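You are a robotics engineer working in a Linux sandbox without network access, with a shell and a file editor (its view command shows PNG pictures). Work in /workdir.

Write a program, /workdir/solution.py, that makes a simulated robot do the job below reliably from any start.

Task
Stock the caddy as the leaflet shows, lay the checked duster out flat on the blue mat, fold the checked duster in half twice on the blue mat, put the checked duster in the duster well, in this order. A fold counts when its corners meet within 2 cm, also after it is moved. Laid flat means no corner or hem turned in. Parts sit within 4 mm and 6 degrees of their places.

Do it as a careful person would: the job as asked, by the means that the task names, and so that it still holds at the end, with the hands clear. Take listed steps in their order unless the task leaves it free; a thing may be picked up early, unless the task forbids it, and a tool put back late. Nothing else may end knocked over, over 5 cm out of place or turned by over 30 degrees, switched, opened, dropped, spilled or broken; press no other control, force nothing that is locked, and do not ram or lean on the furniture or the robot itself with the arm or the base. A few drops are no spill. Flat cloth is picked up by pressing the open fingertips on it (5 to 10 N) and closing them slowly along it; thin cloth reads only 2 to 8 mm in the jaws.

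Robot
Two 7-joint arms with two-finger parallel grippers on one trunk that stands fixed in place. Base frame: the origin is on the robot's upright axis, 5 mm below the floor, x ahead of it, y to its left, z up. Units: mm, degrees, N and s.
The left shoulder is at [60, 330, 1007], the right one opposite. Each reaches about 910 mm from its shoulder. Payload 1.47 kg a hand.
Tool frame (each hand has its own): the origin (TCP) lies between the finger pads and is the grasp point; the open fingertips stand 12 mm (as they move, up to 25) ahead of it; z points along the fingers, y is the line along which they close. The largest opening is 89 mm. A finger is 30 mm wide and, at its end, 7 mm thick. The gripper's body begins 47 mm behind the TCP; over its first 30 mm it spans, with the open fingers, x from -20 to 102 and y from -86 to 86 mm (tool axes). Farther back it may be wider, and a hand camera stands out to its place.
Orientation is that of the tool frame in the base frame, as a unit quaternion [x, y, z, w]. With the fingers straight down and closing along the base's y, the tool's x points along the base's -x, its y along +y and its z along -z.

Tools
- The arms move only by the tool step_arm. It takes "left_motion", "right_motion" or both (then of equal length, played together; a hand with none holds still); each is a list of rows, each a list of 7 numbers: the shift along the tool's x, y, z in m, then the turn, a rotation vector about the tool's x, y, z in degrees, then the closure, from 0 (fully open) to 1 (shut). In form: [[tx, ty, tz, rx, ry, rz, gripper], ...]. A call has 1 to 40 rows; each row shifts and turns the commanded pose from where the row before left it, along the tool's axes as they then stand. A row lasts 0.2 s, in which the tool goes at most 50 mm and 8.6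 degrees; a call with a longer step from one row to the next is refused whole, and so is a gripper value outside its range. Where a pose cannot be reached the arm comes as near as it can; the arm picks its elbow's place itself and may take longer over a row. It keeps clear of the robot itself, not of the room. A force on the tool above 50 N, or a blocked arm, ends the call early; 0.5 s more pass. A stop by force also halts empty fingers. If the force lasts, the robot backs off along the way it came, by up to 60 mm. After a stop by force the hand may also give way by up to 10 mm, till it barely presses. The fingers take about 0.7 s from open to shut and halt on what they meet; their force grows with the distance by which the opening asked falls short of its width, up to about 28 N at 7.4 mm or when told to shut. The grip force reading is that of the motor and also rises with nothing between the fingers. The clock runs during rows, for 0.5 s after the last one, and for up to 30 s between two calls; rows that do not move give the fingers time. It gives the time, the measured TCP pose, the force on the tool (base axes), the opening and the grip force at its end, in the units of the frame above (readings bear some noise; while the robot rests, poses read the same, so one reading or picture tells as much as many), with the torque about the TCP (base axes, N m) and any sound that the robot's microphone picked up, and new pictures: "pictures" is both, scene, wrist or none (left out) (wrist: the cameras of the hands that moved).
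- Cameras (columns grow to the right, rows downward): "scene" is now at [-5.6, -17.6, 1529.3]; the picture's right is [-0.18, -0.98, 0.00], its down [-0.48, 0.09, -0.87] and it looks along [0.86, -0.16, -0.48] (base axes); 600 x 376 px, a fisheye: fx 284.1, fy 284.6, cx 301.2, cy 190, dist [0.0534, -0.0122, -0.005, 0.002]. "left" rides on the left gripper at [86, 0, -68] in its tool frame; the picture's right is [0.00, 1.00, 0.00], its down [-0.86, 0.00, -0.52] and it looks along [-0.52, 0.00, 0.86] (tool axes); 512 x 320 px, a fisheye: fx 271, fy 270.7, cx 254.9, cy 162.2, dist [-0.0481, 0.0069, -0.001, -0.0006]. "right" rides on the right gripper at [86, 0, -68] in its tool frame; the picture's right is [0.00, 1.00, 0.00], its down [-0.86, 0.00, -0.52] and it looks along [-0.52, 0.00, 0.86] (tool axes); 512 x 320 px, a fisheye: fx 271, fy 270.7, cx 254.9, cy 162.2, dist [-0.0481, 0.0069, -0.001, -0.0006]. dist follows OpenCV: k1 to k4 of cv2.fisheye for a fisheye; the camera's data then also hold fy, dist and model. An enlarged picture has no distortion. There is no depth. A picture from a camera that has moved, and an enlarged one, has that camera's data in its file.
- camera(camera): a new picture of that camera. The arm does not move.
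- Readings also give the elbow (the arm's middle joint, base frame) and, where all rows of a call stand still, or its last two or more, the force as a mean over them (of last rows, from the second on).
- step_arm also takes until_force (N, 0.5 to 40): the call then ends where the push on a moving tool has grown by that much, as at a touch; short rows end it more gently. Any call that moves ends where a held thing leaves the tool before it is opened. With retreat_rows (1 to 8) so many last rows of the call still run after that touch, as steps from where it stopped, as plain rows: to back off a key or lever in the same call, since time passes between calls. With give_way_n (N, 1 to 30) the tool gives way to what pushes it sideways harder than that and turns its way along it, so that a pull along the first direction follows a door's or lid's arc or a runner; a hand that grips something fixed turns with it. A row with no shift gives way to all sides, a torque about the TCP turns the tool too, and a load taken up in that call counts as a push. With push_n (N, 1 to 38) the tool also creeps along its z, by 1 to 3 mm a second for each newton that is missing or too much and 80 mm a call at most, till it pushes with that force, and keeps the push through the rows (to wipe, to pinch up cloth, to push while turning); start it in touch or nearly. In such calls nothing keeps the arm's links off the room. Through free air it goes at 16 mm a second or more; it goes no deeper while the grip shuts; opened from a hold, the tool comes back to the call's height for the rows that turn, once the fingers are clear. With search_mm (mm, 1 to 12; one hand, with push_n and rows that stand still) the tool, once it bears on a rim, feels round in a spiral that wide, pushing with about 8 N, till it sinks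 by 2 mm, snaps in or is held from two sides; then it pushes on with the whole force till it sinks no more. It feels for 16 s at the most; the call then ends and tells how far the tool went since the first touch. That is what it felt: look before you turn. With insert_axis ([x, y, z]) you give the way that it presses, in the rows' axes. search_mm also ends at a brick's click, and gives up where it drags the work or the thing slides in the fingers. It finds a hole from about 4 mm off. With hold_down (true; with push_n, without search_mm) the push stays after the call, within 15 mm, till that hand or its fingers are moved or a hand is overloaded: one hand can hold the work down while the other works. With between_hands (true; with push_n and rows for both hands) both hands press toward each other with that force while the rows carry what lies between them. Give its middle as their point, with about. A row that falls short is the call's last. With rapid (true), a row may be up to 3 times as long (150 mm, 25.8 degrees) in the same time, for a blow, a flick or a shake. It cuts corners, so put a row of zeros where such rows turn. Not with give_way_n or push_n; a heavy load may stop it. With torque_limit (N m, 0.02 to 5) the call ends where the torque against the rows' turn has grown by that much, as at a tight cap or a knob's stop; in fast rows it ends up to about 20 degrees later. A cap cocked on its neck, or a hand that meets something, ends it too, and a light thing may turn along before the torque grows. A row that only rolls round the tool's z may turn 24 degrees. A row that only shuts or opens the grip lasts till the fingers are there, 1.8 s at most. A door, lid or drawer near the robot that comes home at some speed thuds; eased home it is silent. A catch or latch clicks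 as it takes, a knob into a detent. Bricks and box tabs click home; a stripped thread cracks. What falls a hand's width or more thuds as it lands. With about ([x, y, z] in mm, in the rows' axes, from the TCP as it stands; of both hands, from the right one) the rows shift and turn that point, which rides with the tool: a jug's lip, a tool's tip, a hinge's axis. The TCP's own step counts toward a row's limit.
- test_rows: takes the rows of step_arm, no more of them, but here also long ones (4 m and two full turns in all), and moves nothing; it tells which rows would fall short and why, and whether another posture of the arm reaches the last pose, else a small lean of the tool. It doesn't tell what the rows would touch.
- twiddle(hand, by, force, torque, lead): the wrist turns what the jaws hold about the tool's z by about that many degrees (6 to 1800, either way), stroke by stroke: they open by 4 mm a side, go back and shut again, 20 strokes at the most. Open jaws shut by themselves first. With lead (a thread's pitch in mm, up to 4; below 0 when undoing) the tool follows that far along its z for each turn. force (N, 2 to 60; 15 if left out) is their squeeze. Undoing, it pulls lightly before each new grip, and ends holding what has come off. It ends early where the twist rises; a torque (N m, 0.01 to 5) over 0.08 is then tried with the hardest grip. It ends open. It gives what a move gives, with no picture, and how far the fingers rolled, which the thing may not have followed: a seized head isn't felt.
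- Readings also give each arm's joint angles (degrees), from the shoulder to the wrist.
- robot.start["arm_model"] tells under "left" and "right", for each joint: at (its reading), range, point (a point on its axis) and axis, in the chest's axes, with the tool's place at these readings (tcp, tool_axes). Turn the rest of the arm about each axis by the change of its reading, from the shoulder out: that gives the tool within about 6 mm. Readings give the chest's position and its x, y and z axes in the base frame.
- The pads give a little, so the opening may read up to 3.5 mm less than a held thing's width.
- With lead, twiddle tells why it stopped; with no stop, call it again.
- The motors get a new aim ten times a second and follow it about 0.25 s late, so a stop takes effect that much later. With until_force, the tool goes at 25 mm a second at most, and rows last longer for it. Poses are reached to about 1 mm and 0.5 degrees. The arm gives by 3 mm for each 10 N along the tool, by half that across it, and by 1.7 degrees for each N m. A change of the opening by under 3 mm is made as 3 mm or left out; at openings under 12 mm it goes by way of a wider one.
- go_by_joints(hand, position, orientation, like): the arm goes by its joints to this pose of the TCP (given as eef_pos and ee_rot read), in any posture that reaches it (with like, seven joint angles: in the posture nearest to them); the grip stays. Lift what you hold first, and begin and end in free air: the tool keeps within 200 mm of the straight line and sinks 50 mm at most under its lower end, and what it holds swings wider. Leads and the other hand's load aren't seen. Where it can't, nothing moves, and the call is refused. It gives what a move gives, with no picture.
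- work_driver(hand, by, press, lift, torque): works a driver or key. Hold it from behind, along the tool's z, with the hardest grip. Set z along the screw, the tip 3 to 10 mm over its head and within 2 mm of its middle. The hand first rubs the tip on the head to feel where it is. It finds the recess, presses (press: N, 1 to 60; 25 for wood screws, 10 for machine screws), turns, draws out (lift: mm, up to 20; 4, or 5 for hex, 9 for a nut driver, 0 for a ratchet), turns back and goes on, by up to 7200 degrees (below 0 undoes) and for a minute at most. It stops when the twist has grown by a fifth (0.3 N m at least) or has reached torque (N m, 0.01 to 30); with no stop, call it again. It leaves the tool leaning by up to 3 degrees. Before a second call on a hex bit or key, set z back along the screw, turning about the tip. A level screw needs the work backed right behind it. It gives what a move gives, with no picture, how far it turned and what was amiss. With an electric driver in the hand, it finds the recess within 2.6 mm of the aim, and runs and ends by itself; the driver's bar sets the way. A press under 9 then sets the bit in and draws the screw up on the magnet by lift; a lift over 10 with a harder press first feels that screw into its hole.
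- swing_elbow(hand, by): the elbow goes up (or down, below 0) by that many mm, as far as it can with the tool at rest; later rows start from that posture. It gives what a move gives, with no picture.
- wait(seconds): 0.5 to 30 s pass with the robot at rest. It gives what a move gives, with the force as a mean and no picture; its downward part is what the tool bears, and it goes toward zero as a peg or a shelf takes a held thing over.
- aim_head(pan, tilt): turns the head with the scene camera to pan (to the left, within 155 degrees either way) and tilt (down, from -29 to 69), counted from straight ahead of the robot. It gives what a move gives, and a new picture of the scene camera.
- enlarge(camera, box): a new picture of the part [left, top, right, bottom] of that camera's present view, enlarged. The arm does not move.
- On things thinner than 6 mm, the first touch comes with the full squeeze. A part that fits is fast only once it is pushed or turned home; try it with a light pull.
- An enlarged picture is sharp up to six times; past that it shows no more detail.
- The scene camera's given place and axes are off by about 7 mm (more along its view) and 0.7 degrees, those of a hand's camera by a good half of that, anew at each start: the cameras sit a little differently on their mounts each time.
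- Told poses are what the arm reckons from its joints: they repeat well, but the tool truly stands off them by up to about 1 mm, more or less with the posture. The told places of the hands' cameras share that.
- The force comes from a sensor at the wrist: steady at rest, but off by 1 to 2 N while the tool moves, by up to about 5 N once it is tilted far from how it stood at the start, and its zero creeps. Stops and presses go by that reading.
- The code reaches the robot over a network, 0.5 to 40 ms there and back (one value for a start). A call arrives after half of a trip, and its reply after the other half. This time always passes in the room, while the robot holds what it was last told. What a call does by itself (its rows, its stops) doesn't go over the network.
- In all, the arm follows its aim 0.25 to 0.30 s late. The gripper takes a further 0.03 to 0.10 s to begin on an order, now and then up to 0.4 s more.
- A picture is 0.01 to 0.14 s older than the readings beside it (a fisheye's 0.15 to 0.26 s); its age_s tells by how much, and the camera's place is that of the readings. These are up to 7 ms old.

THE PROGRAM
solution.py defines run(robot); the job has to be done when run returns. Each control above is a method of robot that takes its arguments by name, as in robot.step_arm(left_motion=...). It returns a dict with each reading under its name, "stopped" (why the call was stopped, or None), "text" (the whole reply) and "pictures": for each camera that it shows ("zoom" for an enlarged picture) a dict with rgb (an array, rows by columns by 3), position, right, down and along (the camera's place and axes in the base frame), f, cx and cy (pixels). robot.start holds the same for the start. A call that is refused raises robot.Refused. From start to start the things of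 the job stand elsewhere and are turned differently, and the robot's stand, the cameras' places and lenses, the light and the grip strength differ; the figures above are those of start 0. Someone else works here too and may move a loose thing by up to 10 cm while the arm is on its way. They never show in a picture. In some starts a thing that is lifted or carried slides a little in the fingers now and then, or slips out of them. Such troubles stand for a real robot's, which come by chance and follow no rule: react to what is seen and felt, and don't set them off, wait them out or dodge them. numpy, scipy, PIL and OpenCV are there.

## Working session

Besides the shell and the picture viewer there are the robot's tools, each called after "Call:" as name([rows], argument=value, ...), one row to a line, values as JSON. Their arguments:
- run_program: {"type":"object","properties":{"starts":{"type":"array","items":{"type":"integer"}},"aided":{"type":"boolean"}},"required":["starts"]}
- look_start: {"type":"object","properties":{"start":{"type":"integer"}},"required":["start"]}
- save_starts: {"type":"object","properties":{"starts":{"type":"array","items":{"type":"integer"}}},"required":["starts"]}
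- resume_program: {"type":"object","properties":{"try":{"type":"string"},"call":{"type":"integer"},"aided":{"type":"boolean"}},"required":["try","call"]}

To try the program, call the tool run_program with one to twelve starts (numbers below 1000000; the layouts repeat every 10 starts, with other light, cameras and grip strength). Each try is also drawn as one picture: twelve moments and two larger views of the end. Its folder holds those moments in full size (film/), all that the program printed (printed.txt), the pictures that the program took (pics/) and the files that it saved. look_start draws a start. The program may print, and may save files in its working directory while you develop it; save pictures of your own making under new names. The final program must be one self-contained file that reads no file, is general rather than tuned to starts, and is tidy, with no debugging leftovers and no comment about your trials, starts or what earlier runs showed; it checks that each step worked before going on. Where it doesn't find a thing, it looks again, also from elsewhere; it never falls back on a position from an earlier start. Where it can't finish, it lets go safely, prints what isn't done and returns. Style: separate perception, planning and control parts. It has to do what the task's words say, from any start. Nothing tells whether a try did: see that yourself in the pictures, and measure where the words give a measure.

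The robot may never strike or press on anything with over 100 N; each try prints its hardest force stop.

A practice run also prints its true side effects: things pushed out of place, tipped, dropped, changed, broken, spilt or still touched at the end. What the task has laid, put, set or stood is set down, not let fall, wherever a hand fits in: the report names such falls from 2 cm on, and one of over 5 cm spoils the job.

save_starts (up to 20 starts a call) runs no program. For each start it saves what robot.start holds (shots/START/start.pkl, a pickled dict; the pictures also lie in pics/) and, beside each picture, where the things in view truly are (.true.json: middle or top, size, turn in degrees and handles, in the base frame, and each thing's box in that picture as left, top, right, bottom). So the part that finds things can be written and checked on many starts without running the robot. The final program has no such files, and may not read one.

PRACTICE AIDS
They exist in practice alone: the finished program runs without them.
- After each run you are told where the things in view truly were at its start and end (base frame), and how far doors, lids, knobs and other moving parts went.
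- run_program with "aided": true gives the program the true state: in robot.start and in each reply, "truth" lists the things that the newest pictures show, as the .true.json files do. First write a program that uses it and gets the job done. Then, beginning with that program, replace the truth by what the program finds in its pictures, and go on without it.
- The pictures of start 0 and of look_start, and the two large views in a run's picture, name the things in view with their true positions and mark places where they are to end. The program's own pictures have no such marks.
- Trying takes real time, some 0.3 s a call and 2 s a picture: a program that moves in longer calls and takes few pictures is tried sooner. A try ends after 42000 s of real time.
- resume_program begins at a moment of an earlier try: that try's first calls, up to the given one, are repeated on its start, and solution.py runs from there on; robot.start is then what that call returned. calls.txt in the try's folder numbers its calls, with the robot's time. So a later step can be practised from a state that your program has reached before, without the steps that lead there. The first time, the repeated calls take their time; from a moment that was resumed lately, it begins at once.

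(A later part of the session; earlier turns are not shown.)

```bash
cd /workdir && cat src/p75_clothplan.py src/p5_cloth.py
```

```text
# ======================================================================================
# Planning: holding the duster
# ======================================================================================

PINCH_HOVER, PINCH_OVERHANG, RELEASE_OPENING, SMOOTHING_SPAN, PATTING_RUN = 70, 9, 16, 50, 28
DOUBLED_CLOTH, LAYER = 1.25, 1.1


@dataclass
class Pinch(Option):
    """A way to pinch the cloth: the fingers close along way and meet at point, while the hand moves by shift."""
    point: np.ndarray
    way: np.ndarray
    opening: float
    shift: np.ndarray
    tip: Tip = None

    @property
    def yaw(self):
        return tool_coordinates(self.hand, self.pose)[3]

    @property
    def tilt(self):
        return float(np.degrees(np.arcsin(self.pose.R[2, 0])))

    def yaw_for(self, way, point):
        """The yaw that turns the pinch this way at point, as far as the wrist rolls with ease."""
        ahead = azimuth(self.hand, point)
        return ahead + np.clip(wrap(self.yaw + heading(way) - heading(self.way) - ahead), -120, 120)

    def aimed_at(self, tip, deeper):
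        """The same pinch for a tip that lies a little elsewhere, gathering so much more."""
        move = tip.p - self.tip.p + deeper * self.way
        return Pinch(self.hand, self.pose.shifted(move), self.cost, self.point + move, self.way, self.opening + deeper,
                     self.shift + deeper / 2 * self.way, tip)

    def leaned(self, lean):
        """The same pinch with the fingers pointing a little toward lean, which raises the finger on that side."""
        return replace(self, pose=Pose(self.point, leaning(lean)) * self.pose.shifted(-self.point))

    def strain(self, way, point):
        """How hard it is on the wrist to turn the pinch this way at point."""
        roll = abs(wrap(self.yaw + heading(way) - heading(self.way) - azimuth(self.hand, point)))
        return 0.1 * roll + 0.6 * max(roll - 120, 0)


def pinch_options(hand, point, way, opening, relief, shift=np.zeros(3), least_tilt=-16):
    """The poses in which both fingertips stand on the mat for this pinch."""
    options = []
    for yaw, tilt in itertools.product(heading(way) + vec(-90, 90), range(least_tilt, 53, 4)):
        R = tool_pose(point, yaw, tilt * toward(yaw)).R
        pose = Pose(point - R @ [-13 * np.clip(R[2, 0] / 0.17, -1, 1), 0, fingertip_lead(0)], R)
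        opened = pose.shifted(-shift + (fingertip_lead(opening) - fingertip_lead(0)) * -R[:, 2])
        if reachable(hand, pose) and reachable(hand, opened) and relief.under_hand(opened, opening) > -4:
            options.append(Pinch(hand, pose, abs(tilt) + 0.1 * abs(wrist_roll(hand, pose)), point, way, opening, shift))
    return options


def tip_options(hand, tip, depth, relief, goal=None):
    """The ways to gather so much cloth at a tip against the inner finger. goal tells where the tip will go."""
    options, opening = [], depth + PINCH_OVERHANG
    for skew in range(-45, 46, 15):
        way = turn_z(skew) @ tip.inward
        for pinch in pinch_options(hand, tip.p + 7 * tip.inward + (depth - 7) * way, way, opening, relief, opening / 2 * way):
            pinch.tip = tip
            pinch.cost += skew ** 2 / 40 + (pinch.strain(goal.inward, goal.p) if goal else 0)
            options.append(pinch)
    return options


def smoothing_options(hand, start, outward, relief):
    """The ways to set the shut fingers down at start and to open them, so that one holds and one strokes outward."""
    options = []
    for skew in range(-30, 31, 15):
        shift = SMOOTHING_SPAN / 2 * turn_z(skew) @ outward
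        options += [Pinch(hand, p.pose, p.cost + skew ** 2 / 30, p.point, p.way, 0, shift + 1.5 * UP).leaned(3.5 * p.way)
                    for p in pinch_options(hand, start + shift, unit(shift), SMOOTHING_SPAN, relief)]
    return options


def patting_options(hand, tip, relief):
    """The ways to press the shut fingertips on a tip, after they have pushed it outward."""
    return [Pinch(hand, p.pose, p.cost + skew ** 2 / 30, p.point, p.way, 0, -PATTING_RUN * tip.inward)
            for skew in range(-45, 46, 15)
            for p in pinch_options(hand, tip.p, turn_z(skew) @ tip.inward, 0, relief)]


def holding_options(pinch, relief, before, point, yaw, slant=(0, 0), weights=(1, 1)):
    """The tool poses that hold the pinched cloth at point, with no part of the fingertips below it.

    slant holds the leans, along and across the pads, that suit the cloth best, and weights how much each matters.
    before is the hand's last pose.
    """
    held, options = pinch.pose.local(pinch.point), []
    fingers = np.vstack([box.corners() for box in hand_boxes(RELEASE_OPENING) if box.kind == "finger"])
    for change in itertools.product(range(-54, 67, 6), range(-60, 61, 6)):
        tilt, roll = np.add(slant, change)
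        R = turn_z(yaw) @ leaning([0, roll]) @ leaning([tilt, 0]) @ FINGERS_DOWN
        pose = Pose(at_height(point - R @ held, point[2] - (fingers @ R[2]).min()), R)
        if reachable(pinch.hand, pose) and relief.under_hand(pose, RELEASE_OPENING) > 0:
            swing = np.degrees(norm(R[:, 2] - before.R[:, 2]))
            options.append(Option(pinch.hand, pose, norm(np.multiply(change, weights)) ** 2 + 0.5 * swing ** 2))
    return options


def plan_route(pinches, stations, relief):
    """Tool paths that take the pinched cloth through stations: for each hand a list of (point, yaw[, slant])."""
    paths = {hand: [pinch.pose] for hand, pinch in pinches.items()}
    for step in zip(*(stations[hand] for hand in pinches)):
        chosen = choose([holding_options(pinch, relief, paths[hand][-1], *station)
                         for (hand, pinch), station in zip(pinches.items(), step)])
        for hand, option in chosen.items():
            paths[hand].append(option.pose)
    return {hand: path[1:] for hand, path in paths.items()}


def displacement(start, goal, spin):
    """The motion that takes start to goal and turns things about it by spin."""
    return Pose(goal, turn_z(spin)) * Pose(-start)


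def shoving_options(hand, point, way, opening, motions, relief):
    """The ways to stand the open fingers on the cloth from which the hand can follow all the motions."""
    options = []
    for press in pinch_options(hand, point, way, opening, relief):
        poses = [motion * press.pose for motion in motions]
        rolls = np.unwrap([wrist_roll(hand, pose) for pose in (press.pose, *poses)], period=360)
        if np.abs(rolls).max() < 140 and all(reachable(hand, pose) for pose in poses):
            options.append(press)
    return options


def plan_fetching(points, relief):
    """Pinch and path for the left hand to take the cloth at one of these points and to trail it onto the mat."""
    for point in points:
        point = point - relief.clearance(point[None]) * UP
        options = [pinch for way in range(0, 180, 45) for pinch in pinch_options("left", point, toward(way), 40, relief)]
        if options:
            pinches = choose([options])
            line = [point + 360 * UP, *(relief.mat([-60, y, z]) for y, z in ((130, 370), (100, 200), (10, 20)))]
            return pinches, plan_route(pinches, {"left": [(p, pinches["left"].yaw) for p in line]}, relief)
    raise Trouble("the duster was not found")


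def probing_pose(hand, corner, depths):
    """The tool pose in which the shut fingertips reach just so far into a corner, along each of its two sides."""
    sides = [turn_z(angle) @ corner.inward for angle in (-45, 45)]
    rolls = [wrap(heading(side) - azimuth(hand, corner.p), 180) for side in sides]
    widths = (15, 7) if abs(rolls[0]) < abs(rolls[1]) else (7, 15)
    place = corner.p + np.subtract(depths, widths) @ sides + fingertip_lead(0) * UP
    return tool_pose(place, azimuth(hand, corner.p) + min(rolls, key=abs))


def peek_pose(hand, point):
    """A tool pose that puts the hand's camera straight above point."""
    yaw = azimuth(hand, point)
    for tilt in range(20, 60, 4):
        R = tool_pose(point, yaw, tilt * toward(yaw)).R
        pose = Pose(point + 210 * UP - R @ CAMERA_PLACE, R)
        if spare_reach(hand, pose) >= 0:
            break
    return pose


def fold_misfit(corners):
    """How far apart corners that lie like this would end up after a perfect first fold."""
    line = unit(corners[2] + corners[3] - corners[0] - corners[1])
    return max(abs((corners[1] - corners[0]) @ line), abs((corners[2] - corners[3]) @ line))


# A hem that juts out over the table's front edge is taken by its faces. Places are in the mat's frame.
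OVERHANG, TOE_IN, SCOOP_OPENING, SCOOP_LEAN = 19, 10, 44, 56
SCOOP_X = TABLE_EDGE - 4
LEVEL_JOINTS, UPRIGHT_JOINTS = [40, -10, 0, 130, 0, -50, 90], [35, 25, 0, 105, 0, 45, 80]
OUTWARD = {"left": 1, "right": -1}
# Stations (x, z, lean) that let the cloth hang before the table, then trail its lower half onto the mat.
TURNOVER = ((SCOOP_X, 40, SCOOP_LEAN), (-190, 120, 62), (-120, 300, 68), (-235, 300, 64), (-235, 225, 62),
            (-130, 150, 68), (15, 130, 70))
TRAILED_HEM, CORNER_OVERHANG, TRAILING_RADIUS = -155, 28, 116
# Where the held corners pass in the caddy's frame, and the heading in which the cloth trails there.
STOWING_TRAIL = (((-122, -120, 52), -95), ((-62, -50, 48), -118), ((5, 12, 28), -130), ((48, 52, 5), -135))


def level_pose(hand, mat, tip, lean=SCOOP_LEAN, toe_in=TOE_IN, opening=0):
    """A tool pose with the fingers one above the other, pointing away from the robot, and the lower one at tip.

    It leans less where the wrist would come too near the shoulder.
    """
    way = mat.yaw - OUTWARD[hand] * toe_in
    for eased in lean - np.arange(0, 25, 2):
        R = tool_pose(mat.p, way + 90 * OUTWARD[hand], eased * toward(way)).R
        pose = Pose(mat(tip) - R @ [0, -np.sign(R[2, 1]) * opening / 2, fingertip_lead(opening)], R)
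        if norm(wrist_place(hand, pose) - SHOULDERS[hand]) > 155:
            break
    return pose


def level_paths(mat, places, stations, opening=0):
    """For each hand the level poses at these stations (x, z[, lean]), counted from its place."""
    return {hand: [level_pose(hand, mat, place + vec(x, 0, z), *lean, opening=opening) for x, z, *lean in stations]
            for hand, place in places.items()}


def matching_places(grips, held, free):
    """Where the fingertips go from grips to put the held corners on the free ones, as nearly as the hem's length lets them."""
    left, right = (grips[hand] + free[hand] - held[hand] for hand in HANDS)
    excess = norm(left - right) - norm(grips["left"] - grips["right"])
    yielding = (excess - np.clip(excess, -2, 5)) / 2 * unit(left - right)
    return {"left": left - yielding, "right": right + yielding}


def plan_uprighting(grip, pivot, mat):
    """Two paths that raise the left hand from its level grip: first into the plane of its arm, then up in that plane."""
    toe_in = mat.yaw - azimuth("left", mat(pivot))
    tip = pivot - TRAILING_RADIUS * toward(-toe_in) + 48 * UP
    return ({"left": [level_pose("left", mat, grip + [2, 0, 25]), level_pose("left", mat, tip, 50, toe_in)]},
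            {"left": [level_pose("left", mat, tip, 12, toe_in)]})


def plan_stowing(pivot, pose, caddy, relief):
    """The left hand's path from pose: it leads the held corner round the cloth, and then across the well."""
    pivot = relief.mat(pivot + 45 * UP)
    stations = [(pivot - radius * toward(caddy.yaw + way), way) for radius, way in ((130, -62), (165, -82))]
    stations += [(caddy(point), way) for point, way in STOWING_TRAIL]
    hold = Pinch("left", pose, 0, pose(fingertip_lead(0) * UP), pose.R[:, 1], 0, np.zeros(3))
    return plan_route({"left": hold}, {"left": [(p, caddy.yaw + way + 90, (0, -25), (1.5, 1)) for p, way in stations]}, relief)


# ======================================================================================
# Perception: the duster
# ======================================================================================

@dataclass
class Tip:
    """A pointed place of the duster's outline, and the direction into the cloth.

    bluntness is how much is missing of a square point; trueness is how well the checks there suit a corner.
    """
    p: np.ndarray
    inward: np.ndarray
    bluntness: float = 0.0
    trueness: float = 1.0


class Silhouette:
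    """The duster as a view shows it on a level plane, drawn with one pixel per mm.

    It is looked for within half (x, y) of the frame's origin, where nothing else has so much warmth of colour.
    """

    def __init__(self, view, frame, half, least_warmth=0.25):
        self.view, self.frame, self.half = view, frame, np.asarray(half, float)
        self.rgb = view.plan(view.rgb, frame.shifted(2 * UP), self.half, 1.0)
        red, green, blue = cv2.split(cv2.GaussianBlur(self.rgb, (0, 0), 0.9))
        warmth = (red - blue - 3) / (red + blue + 1)
        warm = (warmth > least_warmth) & (red > 0.8 * green)
        warm = cv2.morphologyEx(warm.astype(np.uint8), cv2.MORPH_OPEN, np.ones((3, 3), np.uint8))
        warm = cv2.morphologyEx(warm, cv2.MORPH_CLOSE, cv2.getStructuringElement(cv2.MORPH_ELLIPSE, (9, 9)))
        contours = cv2.findContours(warm, cv2.RETR_EXTERNAL, cv2.CHAIN_APPROX_NONE)[0]
        contour = max(contours, key=cv2.contourArea, default=np.zeros((1, 1, 2), np.int32))
        self.share = cv2.contourArea(contour) / DUSTER_SIZE ** 2
        self.mask = cv2.drawContours(np.zeros_like(warm), [contour], -1, 1, -1)
        self.warmth = float(np.median(warmth[self.mask > 0]))
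        self.outline = self.points_at(even_loop(contour[:, 0].astype(float)))
        self.middle = self.outline.mean(0)
        self.weave = weave_directions(green / (red + 1), self.mask)
        self.checks = red_lines(green / (red + 1), self.mask)

    def points_at(self, pixels):
        return self.frame(np.insert(pixels[..., ::-1] - self.half, 2, 0, axis=-1))

    def pixels_at(self, points):
        return (self.frame.local(points)[..., :2] + self.half)[..., ::-1]

    def tip_at(self, index):
        ahead, behind = (self.outline[(index + s * np.arange(20, 45)) % len(self.outline)].mean(0) for s in (1, -1))
        point = self.outline[index]
        return Tip(point, unit(np.cross(UP, unit(ahead - point) - unit(behind - point))),
                   trueness=self.corner_likeness(point, heading(ahead - point), heading(behind - point)))

    def corner_likeness(self, point, first, second):
        """How well the red lines match those of a corner whose hems leave point with about these headings."""
        grid = np.array(list(itertools.product(np.arange(5, 76, 2.5), repeat=2)))
        weights = np.exp(-norm(grid / 78) ** 2)
        weights /= weights.sum()

        def standardised(values):
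            values = values - (values @ weights)[..., None]
            return values / np.sqrt(values ** 2 @ weights + 1e-4)[..., None]

        ideal = standardised(np.exp(-(wrap(grid - CHECK_MARGIN, CHECK_PITCH) / 5.6) ** 2).max(1))
        grids = grid + np.array(list(itertools.product(range(-8, 9, 4), repeat=2)))[:, None]
        hems = [[toward(first + a), toward(second + b)] for a, b in itertools.product((-10, 0, 10), repeat=2)]
        seen = sample(self.checks, self.pixels_at(point + grids @ np.array(hems)[:, None]))
        return float((standardised(seen) * ideal @ weights).max())

    def tips(self, arm=22):
        """The places where the outline turns outward by more than 30 degrees."""
        ahead, behind = (unit(np.roll(self.outline, -k, 0) - self.outline) for k in (arm, -arm))
        bend = np.degrees(np.arctan2(np.cross(-behind, ahead)[:, 2], np.sum(-behind * ahead, -1)))
        peaks = np.flatnonzero((bend > 30) & (bend == ndimage.maximum_filter1d(bend, 2 * arm, mode="wrap")))
        return [self.tip_at(index) for index in peaks]

    def extreme(self, way):
        return self.tip_at((self.outline @ way).argmax())

    def inner_points(self):
        """Points well within the outline, the innermost first."""
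        depths = cv2.distanceTransform(self.mask, cv2.DIST_L2, 3)[::12, ::12]
        return self.points_at(12.0 * np.argwhere(depths > 12)[np.argsort(-depths[depths > 12]), ::-1])

    def refind(self, tip, reach):
        """The tip as this view shows it: the outline's outermost point near there, or None."""
        offset = self.outline - tip.p
        outward = -offset @ tip.inward - 0.3 * np.abs(offset @ np.cross(UP, tip.inward))
        best = np.where(norm(offset) < reach + 5, outward, -np.inf).argmax()
        if norm(offset[best]) >= reach:
            return None
        depths = np.arange(25, 50, 2.0)
        across = self.outline[best] + depths[:, None, None] * tip.inward + np.outer(range(-90, 91), np.cross(UP, tip.inward))
        widths = sample(self.mask.astype(np.float32), self.pixels_at(across)).sum(1)
        return Tip(self.outline[best], tip.inward, float(np.median(widths / 2 - depths)))

    def corners(self):
        """The corners of the four-sided figure that fits the outline: near right, far right, far left, near left."""
        points = self.frame.local(self.outline)[:, :2].astype(np.float32)
        quad = cv2.boxPoints(cv2.minAreaRect(points))
        quad = quad[::-1] if cv2.contourArea(quad, oriented=True) < 0 else quad
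        for _ in range(3):
            lines = [fit_side(points, a, b) for a, b in zip(quad, np.roll(quad, -1, 0))]
            crossings = np.cross(np.roll(lines, 1, 0), lines)
            if np.abs(crossings[:, 2]).min() > 0.5:
                quad = crossings[:, :2] / crossings[:, 2:]
        quad = self.frame(np.insert(np.roll(quad, -quad.sum(1).argmin(), 0), 2, 0, axis=1))
        return [Tip(q, unit(unit(a - q) + unit(b - q))) for q, a, b in zip(quad, np.roll(quad, 1, 0), np.roll(quad, -1, 0))]

    def sides(self):
        """The lengths of the right, far, left and near side."""
        quad = np.array([corner.p for corner in self.corners])
        return norm(np.roll(quad, -1, 0) - quad)

    def gaps(self, points):
        """How far points lie from the outline."""
        return norm(np.asarray(points)[:, None] - self.outline[::2]).min(1)

    def raggedness(self):
        """The greatest distance from the sides of the four-sided figure to the outline."""
        quad = np.array([corner.p for corner in self.corners])
        return float(self.gaps(np.linspace(quad, np.roll(quad, -1, 0), 30)[3:-3].reshape(-1, 3)).max())

    def lies_open(self):
        """A hem that is turned in shortens two sides, or leaves a bay in the outline."""
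        return self.share > 0.95 and self.sides().min() > DUSTER_SIZE - 12 and self.raggedness() < 12

    def hem_likeness(self, a, b):
        """How well the stretch between two tips passes for a whole hem: from corner to corner along the checks."""
        length, line = norm(b.p - a.p), np.linspace(a.p, b.p, 60)
        inward = unit(np.cross(UP, b.p - a.p))
        inward *= np.sign(inward @ (self.middle - a.p))
        weave = sample(self.weave, self.pixels_at(line[:, None] + np.arange(8, 50, 2)[:, None] * inward)).reshape(-1, 2)
        aligned = weave.sum(0) @ toward(4 * (heading(b.p - a.p) - self.frame.yaw))[:2] / (norm(weave).sum() + 1e-9)
        depths = (self.outline - a.p) @ inward
        jutting = np.ptp(self.outline[depths < 60] @ unit(b.p - a.p)) - length - depths.min()
        return (2 * (a.trueness + b.trueness) + 1.2 * aligned - jutting / 70
                + min(length, DUSTER_SIZE) / 150 - max(length - DUSTER_SIZE - 15, 0) / 16)


def even_loop(pixels):
    """A closed contour, smoothed and spaced by one pixel; it runs anticlockwise as seen from above."""
    smooth = ndimage.gaussian_filter1d(pixels, 1.5, axis=0, mode="wrap")
    if cv2.contourArea(smooth.astype(np.float32), oriented=True) > 0:
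        smooth = smooth[::-1]
    closed = np.vstack([smooth, smooth[:1]])
    along = np.r_[0, np.cumsum(norm(np.diff(closed, axis=0)))]
    return np.stack([np.interp(np.arange(max(along[-1], 1)), along, values) for values in closed.T], -1)


def fit_side(points, a, b):
    """The line (in homogeneous form) through the points along the middle of the stretch from a to b."""
    way = unit(b - a)
    along, across = (points - a) @ way / max(norm(b - a), 1), (points - a) @ [-way[1], way[0]]
    near = points[(np.abs(along - 0.5) < 0.36) & (np.abs(across) < 45)]
    dx, dy, x, y = cv2.fitLine(near, cv2.DIST_HUBER, 0, 0.01, 0.01).ravel() if len(near) > 10 else (*way, *a)
    return vec(-dy, dx, x * dy - y * dx)


def weave_directions(greenness, mask):
    """For each pixel a vector at four times the heading of the red lines there, as long as they are strong."""
    slope = ndimage.gaussian_filter(greenness, 1.5, order=(1, 0)) + 1j * ndimage.gaussian_filter(greenness, 1.5, order=(0, 1))
    fourfold = slope ** 4 / (np.abs(slope) ** 2 + 1e-12) * cv2.erode(mask, np.ones((11, 11), np.uint8))
    return np.dstack([fourfold.real, fourfold.imag]).astype(np.float32)


def red_lines(greenness, mask):
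    """For each pixel of the cloth how red it is, from 0 on the yellow ground to 1 on the lines."""
    inside = cv2.erode(mask, np.ones((5, 5), np.uint8)) > 0
    red, yellow = np.percentile(greenness[inside] if inside.any() else greenness, [4, 60])
    redness = np.clip((yellow - greenness) / (yellow - red + 1e-6), 0, 1) * inside
    return cv2.GaussianBlur(redness.astype(np.float32), (0, 0), 2.5)


def leaflet_foot(view, mat):
    """How far back (x in its frame) the mat is free of the leaflet."""
    white = view.plan(view.likeness("white"), mat, MAT_SIZE / 2 - [0, 6], 1.0) > 0.5
    covered = ndimage.binary_opening(white, np.ones((5, 15))).any(1)
    return min([x for x in np.flatnonzero(covered) - MAT_SIZE[0] / 2 if x > 120], default=MAT_SIZE[0] / 2)
```

```bash
cd /workdir && cat src/p8_control.py src/dev.py src/p90_site.py exp/f3.py; cat tmp/fe.py; cat build.sh mk.sh last.sh
```

```text
# ======================================================================================
# Control: arms and cameras
# ======================================================================================

ROW_TIME, ROWS_PER_CALL, ROW_TURN = 0.2, 40, 8.0


def closure_for(opening):
    return float(np.clip(1 - opening / MAX_OPENING, 0, 1))


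def as_path(poses):
    return poses if isinstance(poses, list) else [poses]


class Arms:
    """Moves the hands through tool poses given in the base frame."""

    def __init__(self, robot):
        self.robot, self.state = robot, dict(robot.start)
        self.closure = {hand: 1.0 if self.state[f"{hand}_grip_force"] > 5 else closure_for(self.opening(hand))
                        for hand in HANDS}
        self.aims = {}

    def pose(self, hand):
        return Pose(self.state[f"{hand}_eef_pos"], Rotation.from_quat(self.state[f"{hand}_ee_rot"]).as_matrix())

    def opening(self, hand):
        return float(self.state[f"{hand}_opening"])

    def force(self, hand):
        return vec(*self.state[f"{hand}_ft_force"])

    def flipped(self, hand):
        """Whether the wrist is bent upward, as it has to be for level fingers."""
        return self.state[f"{hand}_joint angles"][5] < 0

    def shape(self, hand):
        return [box.placed(self.pose(hand)) for box in hand_boxes(self.opening(hand))]

    def coordinates(self, hand):
        """Where the next rows begin: under a load that bends the arm, this is its last aim and not its reading."""
        roll = self.state[f"{hand}_joint angles"][6] * (1 if hand == "left" else -1)
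        return tool_coordinates(hand, self.aims.pop(hand, self.pose(hand)), roll)

    def play(self, rows, **options):
        """Runs rows for one hand or both; gives the reason if they were stopped."""
        for first in range(0, max(map(len, rows.values())), ROWS_PER_CALL):
            motions = {f"{hand}_motion": np.array(r[first:first + ROWS_PER_CALL], float).tolist()
                       for hand, r in rows.items()}
            self.state.update(self.robot.step_arm(**motions, **options))
            if self.state["stopped"]:
                if "as much as was asked" not in self.state["stopped"]: log("   STOPPED:", self.state["stopped"][:150], [self.force(h) for h in rows])  # DEV
                return self.state["stopped"]
        return None

    def rows_along(self, paths, speed):
        """Rows that lead the hands through their waypoints in step with each other."""
        knots = {hand: np.array([self.coordinates(hand), *(tool_coordinates(hand, pose) for pose in path)])
                 for hand, path in paths.items()}
        legs = np.array([np.diff(k, axis=0) for k in knots.values()])
        lengths = np.maximum(norm(legs[..., :3]) / (speed * ROW_TIME),
                             (np.abs(legs[..., 3]) + norm(legs[..., 4:])) / ROW_TURN).max(0)
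        times = np.r_[0, np.cumsum(lengths + 1e-6)]
        ticks = np.linspace(0, times[-1], int(np.ceil(times[-1])) + 1)
        rows = {}
        for hand, knot in knots.items():
            poses = [tool_pose(c[:3], c[3], c[4:]) for c in np.array([np.interp(ticks, times, k) for k in knot.T]).T]
            steps = [a.inverse() * b for a, b in zip(poses, poses[1:])]
            rows[hand] = [[*s.p / 1000, *Rotation.from_matrix(s.R).as_rotvec(degrees=True), self.closure[hand]]
                          for s in steps]
        return rows

    def still(self, hand, count):
        return [[0] * 6 + [self.closure[hand]]] * count

    def move(self, paths, speed=230, settle=2, loaded=False):
        """Moves through free air; each hand is given a pose or a list of them, and leans where it must."""
        paths = {hand: [within_reach(hand, pose) for pose in as_path(path)] for hand, path in paths.items()}
        rows = self.rows_along(paths, speed)
        stopped = self.play({hand: r + self.still(hand, settle) for hand, r in rows.items()})
        if stopped:
            raise Trouble(f"a move was {stopped}")
        for hand, path in paths.items():
            miss, twist = norm(self.pose(hand).p - path[-1].p), angle_between(self.pose(hand).R, path[-1].R)
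            if miss > 3 + 9 * loaded or twist > 1.5 + loaded: log("   off", hand, tool_coordinates(hand, path[-1]), miss, twist, spare_reach(hand, path[-1]), self.state[f"{hand}_joint angles"], [l for l in self.state["text"].split("\n") if not l.startswith(("left_", "right_", "time", "chest", "head")) and "allow a turn" not in l][:2])  # DEV
            if miss > 25 or twist > 8:
                raise Trouble(f"the {hand} hand fell short of its aim")
            if loaded:
                self.aims[hand] = path[-1]

    def travel(self, paths, settle=2):
        """Moves hands that are not tied to each other, in an order that keeps the arms apart."""
        paths = {hand: as_path(path) for hand, path in paths.items()}
        for group in moving_order({hand: self.pose(hand) for hand in HANDS}, paths):
            self.move({hand: paths[hand] for hand in group}, settle=settle)

    def park(self, poses):
        """Moves to these poses, high over the table, and there restores a posture that has drifted."""
        for hand, pose in poses.items():
            if self.flipped(hand):
                self.swing(hand, pose, PARKED_JOINTS)
        for attempt in range(2):
            try:
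                self.travel(poses)
            except Trouble:
                if attempt:
                    raise
            for hand, pose in poses.items():
                joints = self.state[f"{hand}_joint angles"]
                if joints[1] < 0 or abs(joints[2]) > 30 or self.flipped(hand):
                    self.swing(hand, pose, PARKED_JOINTS)
            if all(norm(self.pose(hand).p - pose.p) < 25 for hand, pose in poses.items()):
                return

    def swing(self, hand, pose, like):
        """Goes to a pose by way of the joints, into the posture that is nearest to like; tells whether it got there."""
        before = self.state[f"{hand}_joint angles"]  # DEV
        self.aims.pop(hand, None)
        with contextlib.suppress(self.robot.Refused):
            self.state.update(self.robot.go_by_joints(hand=hand, position=pose.p.tolist(), like=like,
                                                      orientation=Rotation.from_matrix(pose.R).as_quat().tolist()))
        log("   restore", hand, np.round(before), np.round(self.state[f"{hand}_joint angles"]), self.state["stopped"])  # DEV
        return norm(self.pose(hand).p - pose.p) < 25

    def raise_elbow(self, hand):
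        with contextlib.suppress(self.robot.Refused):
            self.state.update(self.robot.swing_elbow(hand=hand, by=200))

    def touch(self, hand, path, force, speed=25):
        """Moves slowly toward a pose, or through a list of them, until the hand meets this force; tells whether it did."""
        return bool(self.play(self.rows_along({hand: as_path(path)}, speed), until_force=force))

    def grip(self, openings, rows=1):
        """Sets the openings of the hands, spread over so many rows."""
        ramps = {hand: np.linspace(self.closure[hand], closure_for(width), rows + 1)[1:]
                 for hand, width in openings.items()}
        self.closure.update({hand: ramp[-1] for hand, ramp in ramps.items()})
        return self.play({hand: [[0] * 6 + [c] for c in ramp] for hand, ramp in ramps.items()})

    def move_and_grip(self, paths, opening, speed):
        """Follows short paths while the fingers go evenly to this opening."""
        rows = {hand: np.array(r) for hand, r in self.rows_along(paths, speed).items()}
        for hand, r in rows.items():
            r[:, 6] = np.linspace(self.closure[hand], closure_for(opening), len(r) + 1)[1:]
            self.closure[hand] = closure_for(opening)
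        return self.play({hand: [*r, *self.still(hand, 3)] for hand, r in rows.items()})

    def lift(self, hands, height, speed):
        """Raises the hands from where they are, whatever they hold."""
        if hands:
            paths = {hand: [within_reach(hand, self.pose(hand).shifted(height * UP))] for hand in hands}
            self.play(self.rows_along(paths, speed))

    def play_pressing(self, rows, force):
        """Runs rows while the hands keep pressing down with this force."""
        return self.play(rows, push_n=force, insert_axis=unit(-sum(self.pose(hand).R[2] for hand in rows)).tolist())

    def press(self, hand, force):
        """Lets a hand sink the last few mm until it presses with this force; gives its height there."""
        self.play_pressing({hand: self.still(hand, 9)}, force)
        return self.pose(hand).p[2]

    def wipe(self, paths, force):
        """Follows level paths with the fingertips pressed down."""
        rows = {hand: self.still(hand, 3) + r + self.still(hand, 2) for hand, r in self.rows_along(paths, 45).items()}
        if self.play_pressing(rows, force):
            raise Trouble("a sliding hand was stopped")

    def press_and_grip(self, shifts, force, opening):
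        """Presses the fingertips down and brings them slowly to this opening, while each hand moves by its shift."""
        count, rows = 1 + int(max(abs(self.opening(hand) - opening) for hand in shifts) / 3.5), {}
        for hand, shift in shifts.items():
            step = self.pose(hand).R.T @ shift / count / 1000
            ramp = np.linspace(self.closure[hand], closure_for(opening), count + 1)[1:]
            rows[hand] = self.still(hand, 4) + [[*step, 0, 0, 0, closure] for closure in ramp]
            self.closure[hand] = ramp[-1]
            rows[hand] += self.still(hand, 2)
        return self.play_pressing(rows, force)


class Cameras:
    """Takes enlarged pictures and keeps what is known of each camera's mounting error and colour cast."""

    def __init__(self, robot, arms):
        self.robot, self.arms = robot, arms
        self.mounts = {name: np.zeros(6) for name in ("scene", *HANDS)}
        self.whites, self.lenses, self.places = {}, {}, {}
        for hand in HANDS:
            picture = robot.start["pictures"].get(hand) or robot.camera(camera=hand)["pictures"][hand]
            self.lenses[hand], self.places[hand] = picture, arms.pose(hand).inverse() * told_pose(picture)

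    def aim_head(self, pan, tilt):
        self.lenses["scene"] = self.robot.aim_head(pan=pan, tilt=tilt)["pictures"]["scene"]
        self.places["scene"] = told_pose(self.lenses["scene"])

    def look(self, name, target, radius):
        """An enlarged view of what lies within radius of target."""
        lens = self.lenses[name]
        local = (self.arms.pose(name) * self.places[name] if name in HANDS else self.places[name]).local(target)
        size = vec(*lens["rgb"].shape[1::-1])
        half = np.clip(lens["f"] * np.arctan2(radius, norm(local)), size[0] / 12, size[1] / 2)
        middle = np.clip(fisheye_pixel(lens, local), half, size - half)
        box = [int(round(v)) for v in (*(middle - half), *(middle + half))]
        picture = self.robot.enlarge(camera=name, box=box)["pictures"]["zoom"]
        view = View(picture, self.mounts[name], screens=[box for hand in HANDS for box in self.arms.shape(hand)])
        view.balance(self.whites.setdefault(name, white_point(view)))
        keep_view(name, picture, view, self)  # DEV
        return view


# ---------------- DEV ONLY ----------------
import pickle, builtins, time, traceback, os
np.set_printoptions(precision=1, suppress=True, linewidth=200)
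DEV = dict(truth={}, time=0.0, calls=0, n=0, log=None, all=[])
def _f(a):
    if isinstance(a, (float, np.floating)): return f"{a:.2f}"
    if isinstance(a, Pose): return f"<{a.p} yaw {a.yaw:.1f} z {a.R[:,2].round(2).tolist()}>"
    if isinstance(a, (list, tuple)): return "[" + " ".join(_f(x) for x in a) + "]"
    if isinstance(a, dict): return "{" + " ".join(f"{k}:{_f(x)}" for k, x in a.items()) + "}"
    return str(a)
def log(*a):
    if DEV["log"] is None: return builtins.print(*map(_f, a)) if DEV.get("echo") else None
    builtins.print(f"c{DEV['calls']} t{DEV['time']:.0f}", *map(_f, a), file=DEV["log"], flush=True)
class Spy:
    def __init__(self, robot):
        self.robot, self.start, self.Refused = robot, robot.start, robot.Refused
        DEV["log"] = open("log.txt", "w"); self.note(robot.start)
    def note(self, r):
        DEV["time"] = r.get("time", DEV["time"])
        if "left_elbow" in r:
            with open("states.pkl", "ab") as f: pickle.dump(dict(call=DEV["calls"], **{k: v for k, v in r.items() if k.startswith(("left_", "right_"))}), f)
        if r.get("pictures") and r.get("truth"):
            DEV["all"] = r["truth"]
            for t in r["truth"]: DEV["truth"][t["name"]] = t
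    def __getattr__(self, name):
        def call(**kw):
            r = getattr(self.robot, name)(**kw); DEV["calls"] += 1; self.note(r); return r
        return call
def keep_view(name, picture, view, cams):
    DEV["n"] += 1; view.number = DEV["n"]
    site = DEV.get("site")
    fr = {k: (f.p, f.R) for k, f in (("caddy", site.caddy), ("mat", site.mat)) if f is not None} if site else {}
    pic = dict(picture); pic["rgb"] = cv2.imencode(".png", picture["rgb"])[1]
    pickle.dump(dict(name=name, picture=pic, mount=cams.mounts[name], mounts=cams.mounts, white=cams.whites[name], truth=DEV["all"], call=DEV["calls"], tag=DEV.get("tag"),
                     hands={h: (cams.arms.pose(h).p, cams.arms.pose(h).R, cams.arms.opening(h)) for h in HANDS}, **fr), open(f"v{DEV['n']:03d}.pkl", "wb"))
def true_frame(name):
    t = DEV["truth"].get(name)
    return t and Pose(t["top"], turn_z(t["yaw"] + 90))
def off_truth(frame, name):
    t = true_frame(name)
    return None if t is None else np.r_[frame.p - t.p, wrap(frame.yaw - t.yaw)]
def true_corners():
    t = DEV["truth"].get("checked duster")
    return None if t is None else np.array(t["own_corners"])
def guarded(main):
    def run(robot):
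        try: main(Spy(robot))
        except Exception as e:
            log(traceback.format_exc()); builtins.print("EXC", repr(e)[:200])
    return run
def cloth_truth(mat):
    t = DEV["truth"].get("checked duster")
    return "" if t is None else str(mat.local(true_corners()).round().astype(int).tolist()).replace(" ", "") + f" open {t['lies_open']} top {int(t['top_z'] - mat.p[2])}"
def log_cloth(D, sheet):
    log("LOOK", sheet.view.number, f"share {sheet.share:.2f}", sheet.sides().round().astype(int), f"rag {sheet.raggedness():.0f}", "|", cloth_truth(D.mat))
def log_truth(D, tag):
    if not DEV["truth"]: return
    DEV["tag"] = tag; v = D.site.cameras.look("scene", D.mat.p if norm(D.arms.pose("left").p - D.site.caddy.p) > 150 else D.site.caddy.p, 300)
    log("  ", tag, v.number, cloth_truth(D.mat))
def spread_of(tag):
    K = true_corners(); d = norm(K[:, None] - K); M = DEV["site"].mat; L = M.local(K)
    if tag == "F1":
        o = np.argsort(L[:, 1]); log("RESULT F1", (L[o[0]] - L[o[1]]).round(), (L[o[2]] - L[o[3]]).round(), round(d[o[0], o[1]]), round(d[o[2], o[3]]))
    else: log("RESULT", tag, round(d.max()), str((L - at_height(L.mean(0), L[:, 2].min())).round().astype(int).tolist()).replace(" ", ""))
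def part_error(part, pose, full=False):
    T = [t for t in DEV["all"] if t["name"].split()[-1] == part.name.split()[-1]]
    if pose is None or not T: return "-"
    t = min(T, key=lambda t: norm(pose.p - t["centre"])); tilt = np.degrees(np.arccos(np.clip(pose.R[2, 2], -1, 1)))
    if full: return f"{pose.p - t['centre']} yaw {wrap(pose.yaw - t['yaw'] + 90, 180):.1f} tilt {tilt:.0f}/{t['tilt']}"
    return f"{norm(pose.p - t['centre']):.1f}" + (f"(t{tilt:.0f}/{t['tilt']})" if abs(tilt - t["tilt"]) > 3 else "")
def record(D, tag, what):
    if not DEV["truth"]: return
    rec = dict(tag=tag, call=DEV["calls"], V={k: DEV.get(k) for k in ("how", "v1", "v2")})
    if tag in ("pinched", "first"):
        log_truth(D, tag); rec.update(points={h: D.mat.local(p.point) for h, p in what.items()}, tilt={h: p.tilt for h, p in what.items()}, op={h: D.arms.opening(h) for h in what})
    elif tag in ("FLAT", "PEEK"): rec.update(seen=D.mat.local([c.p for c in what]), blunt=[c.bluntness for c in what], quad=D.mat.local([c.p for c in DEV["quad"].corners]), qn=DEV["quad"].view.number)
    elif what is None: rec.update(at=D.mat.local(DEV["at"]))
    else: rec.update(seen=D.mat.local([c.p for c in what.corners]), share=what.share, rag=what.raggedness(), probes=DEV.get("probes"))
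    K = D.mat.local(true_corners()); t = DEV["truth"]["checked duster"]; rec.update(K=K, n=DEV["n"], open=t["lies_open"], top=t["top_z"] - D.mat.p[2])
    d = norm(K[:, None] - K)
    if tag in ("F1", "TURNED", "F2", "READY", "WELL", "PROBED", "WPROBED"): log("RESULT", tag, np.sort(d, 1)[:, 1].max().round() if tag in ("F1", "TURNED") else d.max().round(), cloth_truth(D.mat) if tag == "WELL" else "")
    with open("rec.pkl", "ab") as f: pickle.dump(rec, f)
def joints(D, tag): log("J", tag, [np.round(D.arms.state[f"{h}_joint angles"]).astype(int).tolist() for h in HANDS])
def wrists(D, tag, r=60):
    DEV["tag"] = tag; v = [D.site.cameras.look(h, D.arms.pose(h)([0, 0, 25]), r).number for h in HANDS] if tag in DEV.get("shots", ()) else None
    log("  ", tag, v, cloth_truth(D.mat) if v else "", [D.mat.local(D.arms.pose(h)([0, 0, 25])) for h in HANDS], [D.arms.opening(h) for h in HANDS], [D.arms.force(h) for h in HANDS])


# ======================================================================================
# The job: finding the workplace
# ======================================================================================

WORK_AHEAD = vec(700, 150, 755)


class Site:
    """The robot with its workplace: where the caddy and the mat are, and how the cameras sit."""

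    def __init__(self, robot):
        self.arms = Arms(robot)
        self.cameras = Cameras(robot, self.arms)
        self.caddy = self.mat = None
        self.parts = {}

    def obstacles(self, without=None):
        """The boxes of the caddy, its board and the parts as last seen."""
        return ([box.placed(self.caddy) for box in CADDY + BOARD]
                + [part.box(pose) for part, pose in self.parts.items() if part is not without])

    def relief(self, more=(), without=None, margin=4):
        return Relief(self.mat, [*self.obstacles(without), *more], margin)

    def follow_caddy(self, view):
        """Takes note if the caddy has been shifted."""
        hidden_by = [part.box(pose) for part, pose in self.parts.items()]
        frame, support = fit_model(view, self.caddy, CADDY_RIMS, (5, 3, 2), (10, 10, 0.01, 2), hidden_by)
        log("caddy", frame.p - self.caddy.p, frame.yaw - self.caddy.yaw, support)  # DEV
        if support < 0.5:
            guess = match_model(view, CADDY_MODEL, self.caddy, (290, 400), (0,), range(-30, 31, 2))
            frame, support = fit_model(view, guess, CADDY_RIMS, (8, 5, 3, 2), (30, 30, 0.01, 5), hidden_by)
        if support > 0.5 and norm(frame(CADDY[0].corners()) - self.caddy(CADDY[0].corners())).max() > 1.5:
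            self.caddy = frame

    def survey(self):
        self.arms.park(PARKED)
        for pan, tilt in ((8, 48), (25, 44), (-12, 44)):
            self.cameras.aim_head(pan, tilt)
            view = self.cameras.look("scene", turn_z(pan - 8) @ WORK_AHEAD, 650)
            around, yaws = Pose(WORK_AHEAD), range(-20, 21, 2)
            self.caddy = match_model(view, CADDY_MODEL, around, (400, 800), (0,), yaws)
            self.mat = match_model(view, MAT_MODEL, around.shifted(TABLE_LEVEL * UP), (400, 900), (0,), yaws)
            if self.calibrate_hands() and self.calibrate_head():
                return
        raise Trouble("the caddy and the mat were not found")

    def calibrate_hands(self):
        """The left camera looks at the caddy and the right one at the mat, each from four sides."""
        frames = {"left": self.caddy * Pose([0, 130, 0]), "right": self.mat * Pose([0, 0, 65])}
        views = {hand: [] for hand in HANDS}
        for at, yaw, lean in (((-70, -30, 200), -80, (10, -12)), ((-180, 0, 210), 0, (58, 0)),
                              ((-70, 30, 200), 80, (10, 12)), ((-60, 0, 200), 0, (25, 0))):
            self.arms.move({hand: within_reach(hand, frames[hand] * tool_pose(at, yaw, lean)) for hand in HANDS},
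                           settle=3)
            for hand in HANDS:
                views[hand].append(self.cameras.look(hand, frames[hand].p, 300))
        supports = self.fit_hands(views)
        log("hands", supports, self.cameras.mounts, off_truth(self.caddy, "duster well"), off_truth(self.mat, "blue mat"))  # DEV
        self.arms.park(PARKED)
        return min(supports) > 0.55

    def fit_hands(self, views):
        mounts = self.cameras.mounts
        mounts["left"], self.caddy, first = calibrate(views["left"], CADDY_MODEL, self.caddy, 24)
        level = Pose([*self.mat.p[:2], self.caddy.p[2] + TABLE_LEVEL], self.mat.R)
        mounts["right"], self.mat, second = calibrate(views["right"], MAT_MODEL, level, 0)
        return first, second

    def calibrate_head(self):
        """Finds the head camera's mounting error from the caddy and the mat, whose places are known by now."""
        views = [self.cameras.look("scene", self.caddy([0, 70, 0]), 270), self.cameras.look("scene", self.mat.p, 320)]
        self.cameras.mounts["scene"], support = fit_mount(views, (CADDY_MODEL, MAT_MODEL), (self.caddy, self.mat))
        log("head", support, self.cameras.mounts["scene"])  # DEV
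        return support > 0.55
def loops(site, span):
    D = Duster(site); t0 = DEV["time"]
    for loop in range(12):
        if DEV["time"] > t0 + span: break
        try:
            sheet, c = D.spread(-45 if loop else 180); record(D, "FLAT", c); log("FLAT")
            D.stow(D.fold_twice(sheet))
        except Trouble as e:
            log("TROUBLE!", e); D.let_go()
def main(robot):
    DEV["rng"] = np.random.default_rng(int(robot.start["pictures"]["scene"]["rgb"].sum()))
    site = DEV["site"] = Site(robot); site.survey(); S = Stocker(site); S.stock()
    log("STOCKED", [p.name for p in S.missing()]); loops(site, 700)
run = guarded(main)
import sys; sys.path.insert(0,'/workdir')
from lib import *
import re,json
def arrs(l): return [np.array(x.split(),float) for x in re.findall(r':\[([-\d. ]+)\]',l)]
def KK(l): return np.array(json.loads(re.search(r'\[\[-?\d+,.*?\]\]',l).group(0)),float)
def f(a): return str(np.round(a).astype(int).tolist()).replace(' ','').replace('],[',' ').replace('[','').replace(']','')
for d in sorted(glob.glob(f'/workdir/runs/{sys.argv[1]}*')):
    L=open(d+'/log.txt').read().split('\n')
    for i,l in enumerate(L):
        if ' places ' not in l: continue
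        g=arrs(l); K=KK(l); tr=[np.array(re.search(r'\[(.*?)\]',x).group(1).split(),float) for x in L[i-2:i]]; n=L[i-2].split()[3]
        pre=[x for x in L[:i] if ' LOOK ' in x][-1]; K0=KK(pre); post=[x for x in L[i:] if ' LOOK ' in x][0]; K1=KK(post); res=[x for x in L[i:] if 'RESULT' in x][0].split()[3:5]
        if len(sys.argv)>2 and res[0]!=sys.argv[2]: continue
        op=re.findall(r'\] \[([\d.]+ [\d.]+)\] ',[x for x in L[:i] if ' shut ' in x][-1])[0]
        held=np.argsort(-K[:,2])[:2]; free=np.argsort(-K[:,2])[2:]
        if res[0]=='F1':
            held=held[np.argsort(-K[held,1])]; free=free[np.argsort(-K[free,1])]; s=[0,1]
        else: s=[1,1]
        H=np.array(g[2:4])[s]; T=np.array(tr)[s]
        print(d[-2:],'v'+n,res[0],res[1][:-3],op.replace('0 ',' '),'| held0',f(K0[held]-H),'| placed',f((K1[held]-T)),'| free',f((K1[free]-T)))
#!/bin/bash
# build.sh exp/NAME.py -> dev build with that run(); build.sh final -> stripped build
cd /workdir
if [ "$1" = final ]; then cat src/p[0-9]*.py | grep -v '# DEV' > solution.py
else cat src/p[0-9]*.py src/dev.py "$@" > solution.py; fi
python3 -m py_compile solution.py && wc -l solution.py
#!/bin/bash
# mk.sh LIB 'python line(s)': resume build
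cd /workdir; cat > exp/g4.py <<F
def main(robot):
    site = resume_site(robot); site.parts = {p: p.seat(site.caddy) for p in PARTS}; D = Duster(site); A = D.arms; M = D.mat
    $2
run = guarded(main)
F
./build.sh tmp/site.py $1 exp/g4.py >/dev/null
#!/bin/bash
# last.sh [views] : log of the newest run and a montage
cd /workdir; r=$(ls runs | tail -1); echo $r; tail -n +4 runs/$r/log.txt | grep -vE '^    |^  File|restore| off ' | cut -c1-${2:-170}; [ -n "$1" ] && python3 pick.py 300 4 $r:$1 2>&1 | tail -1
```

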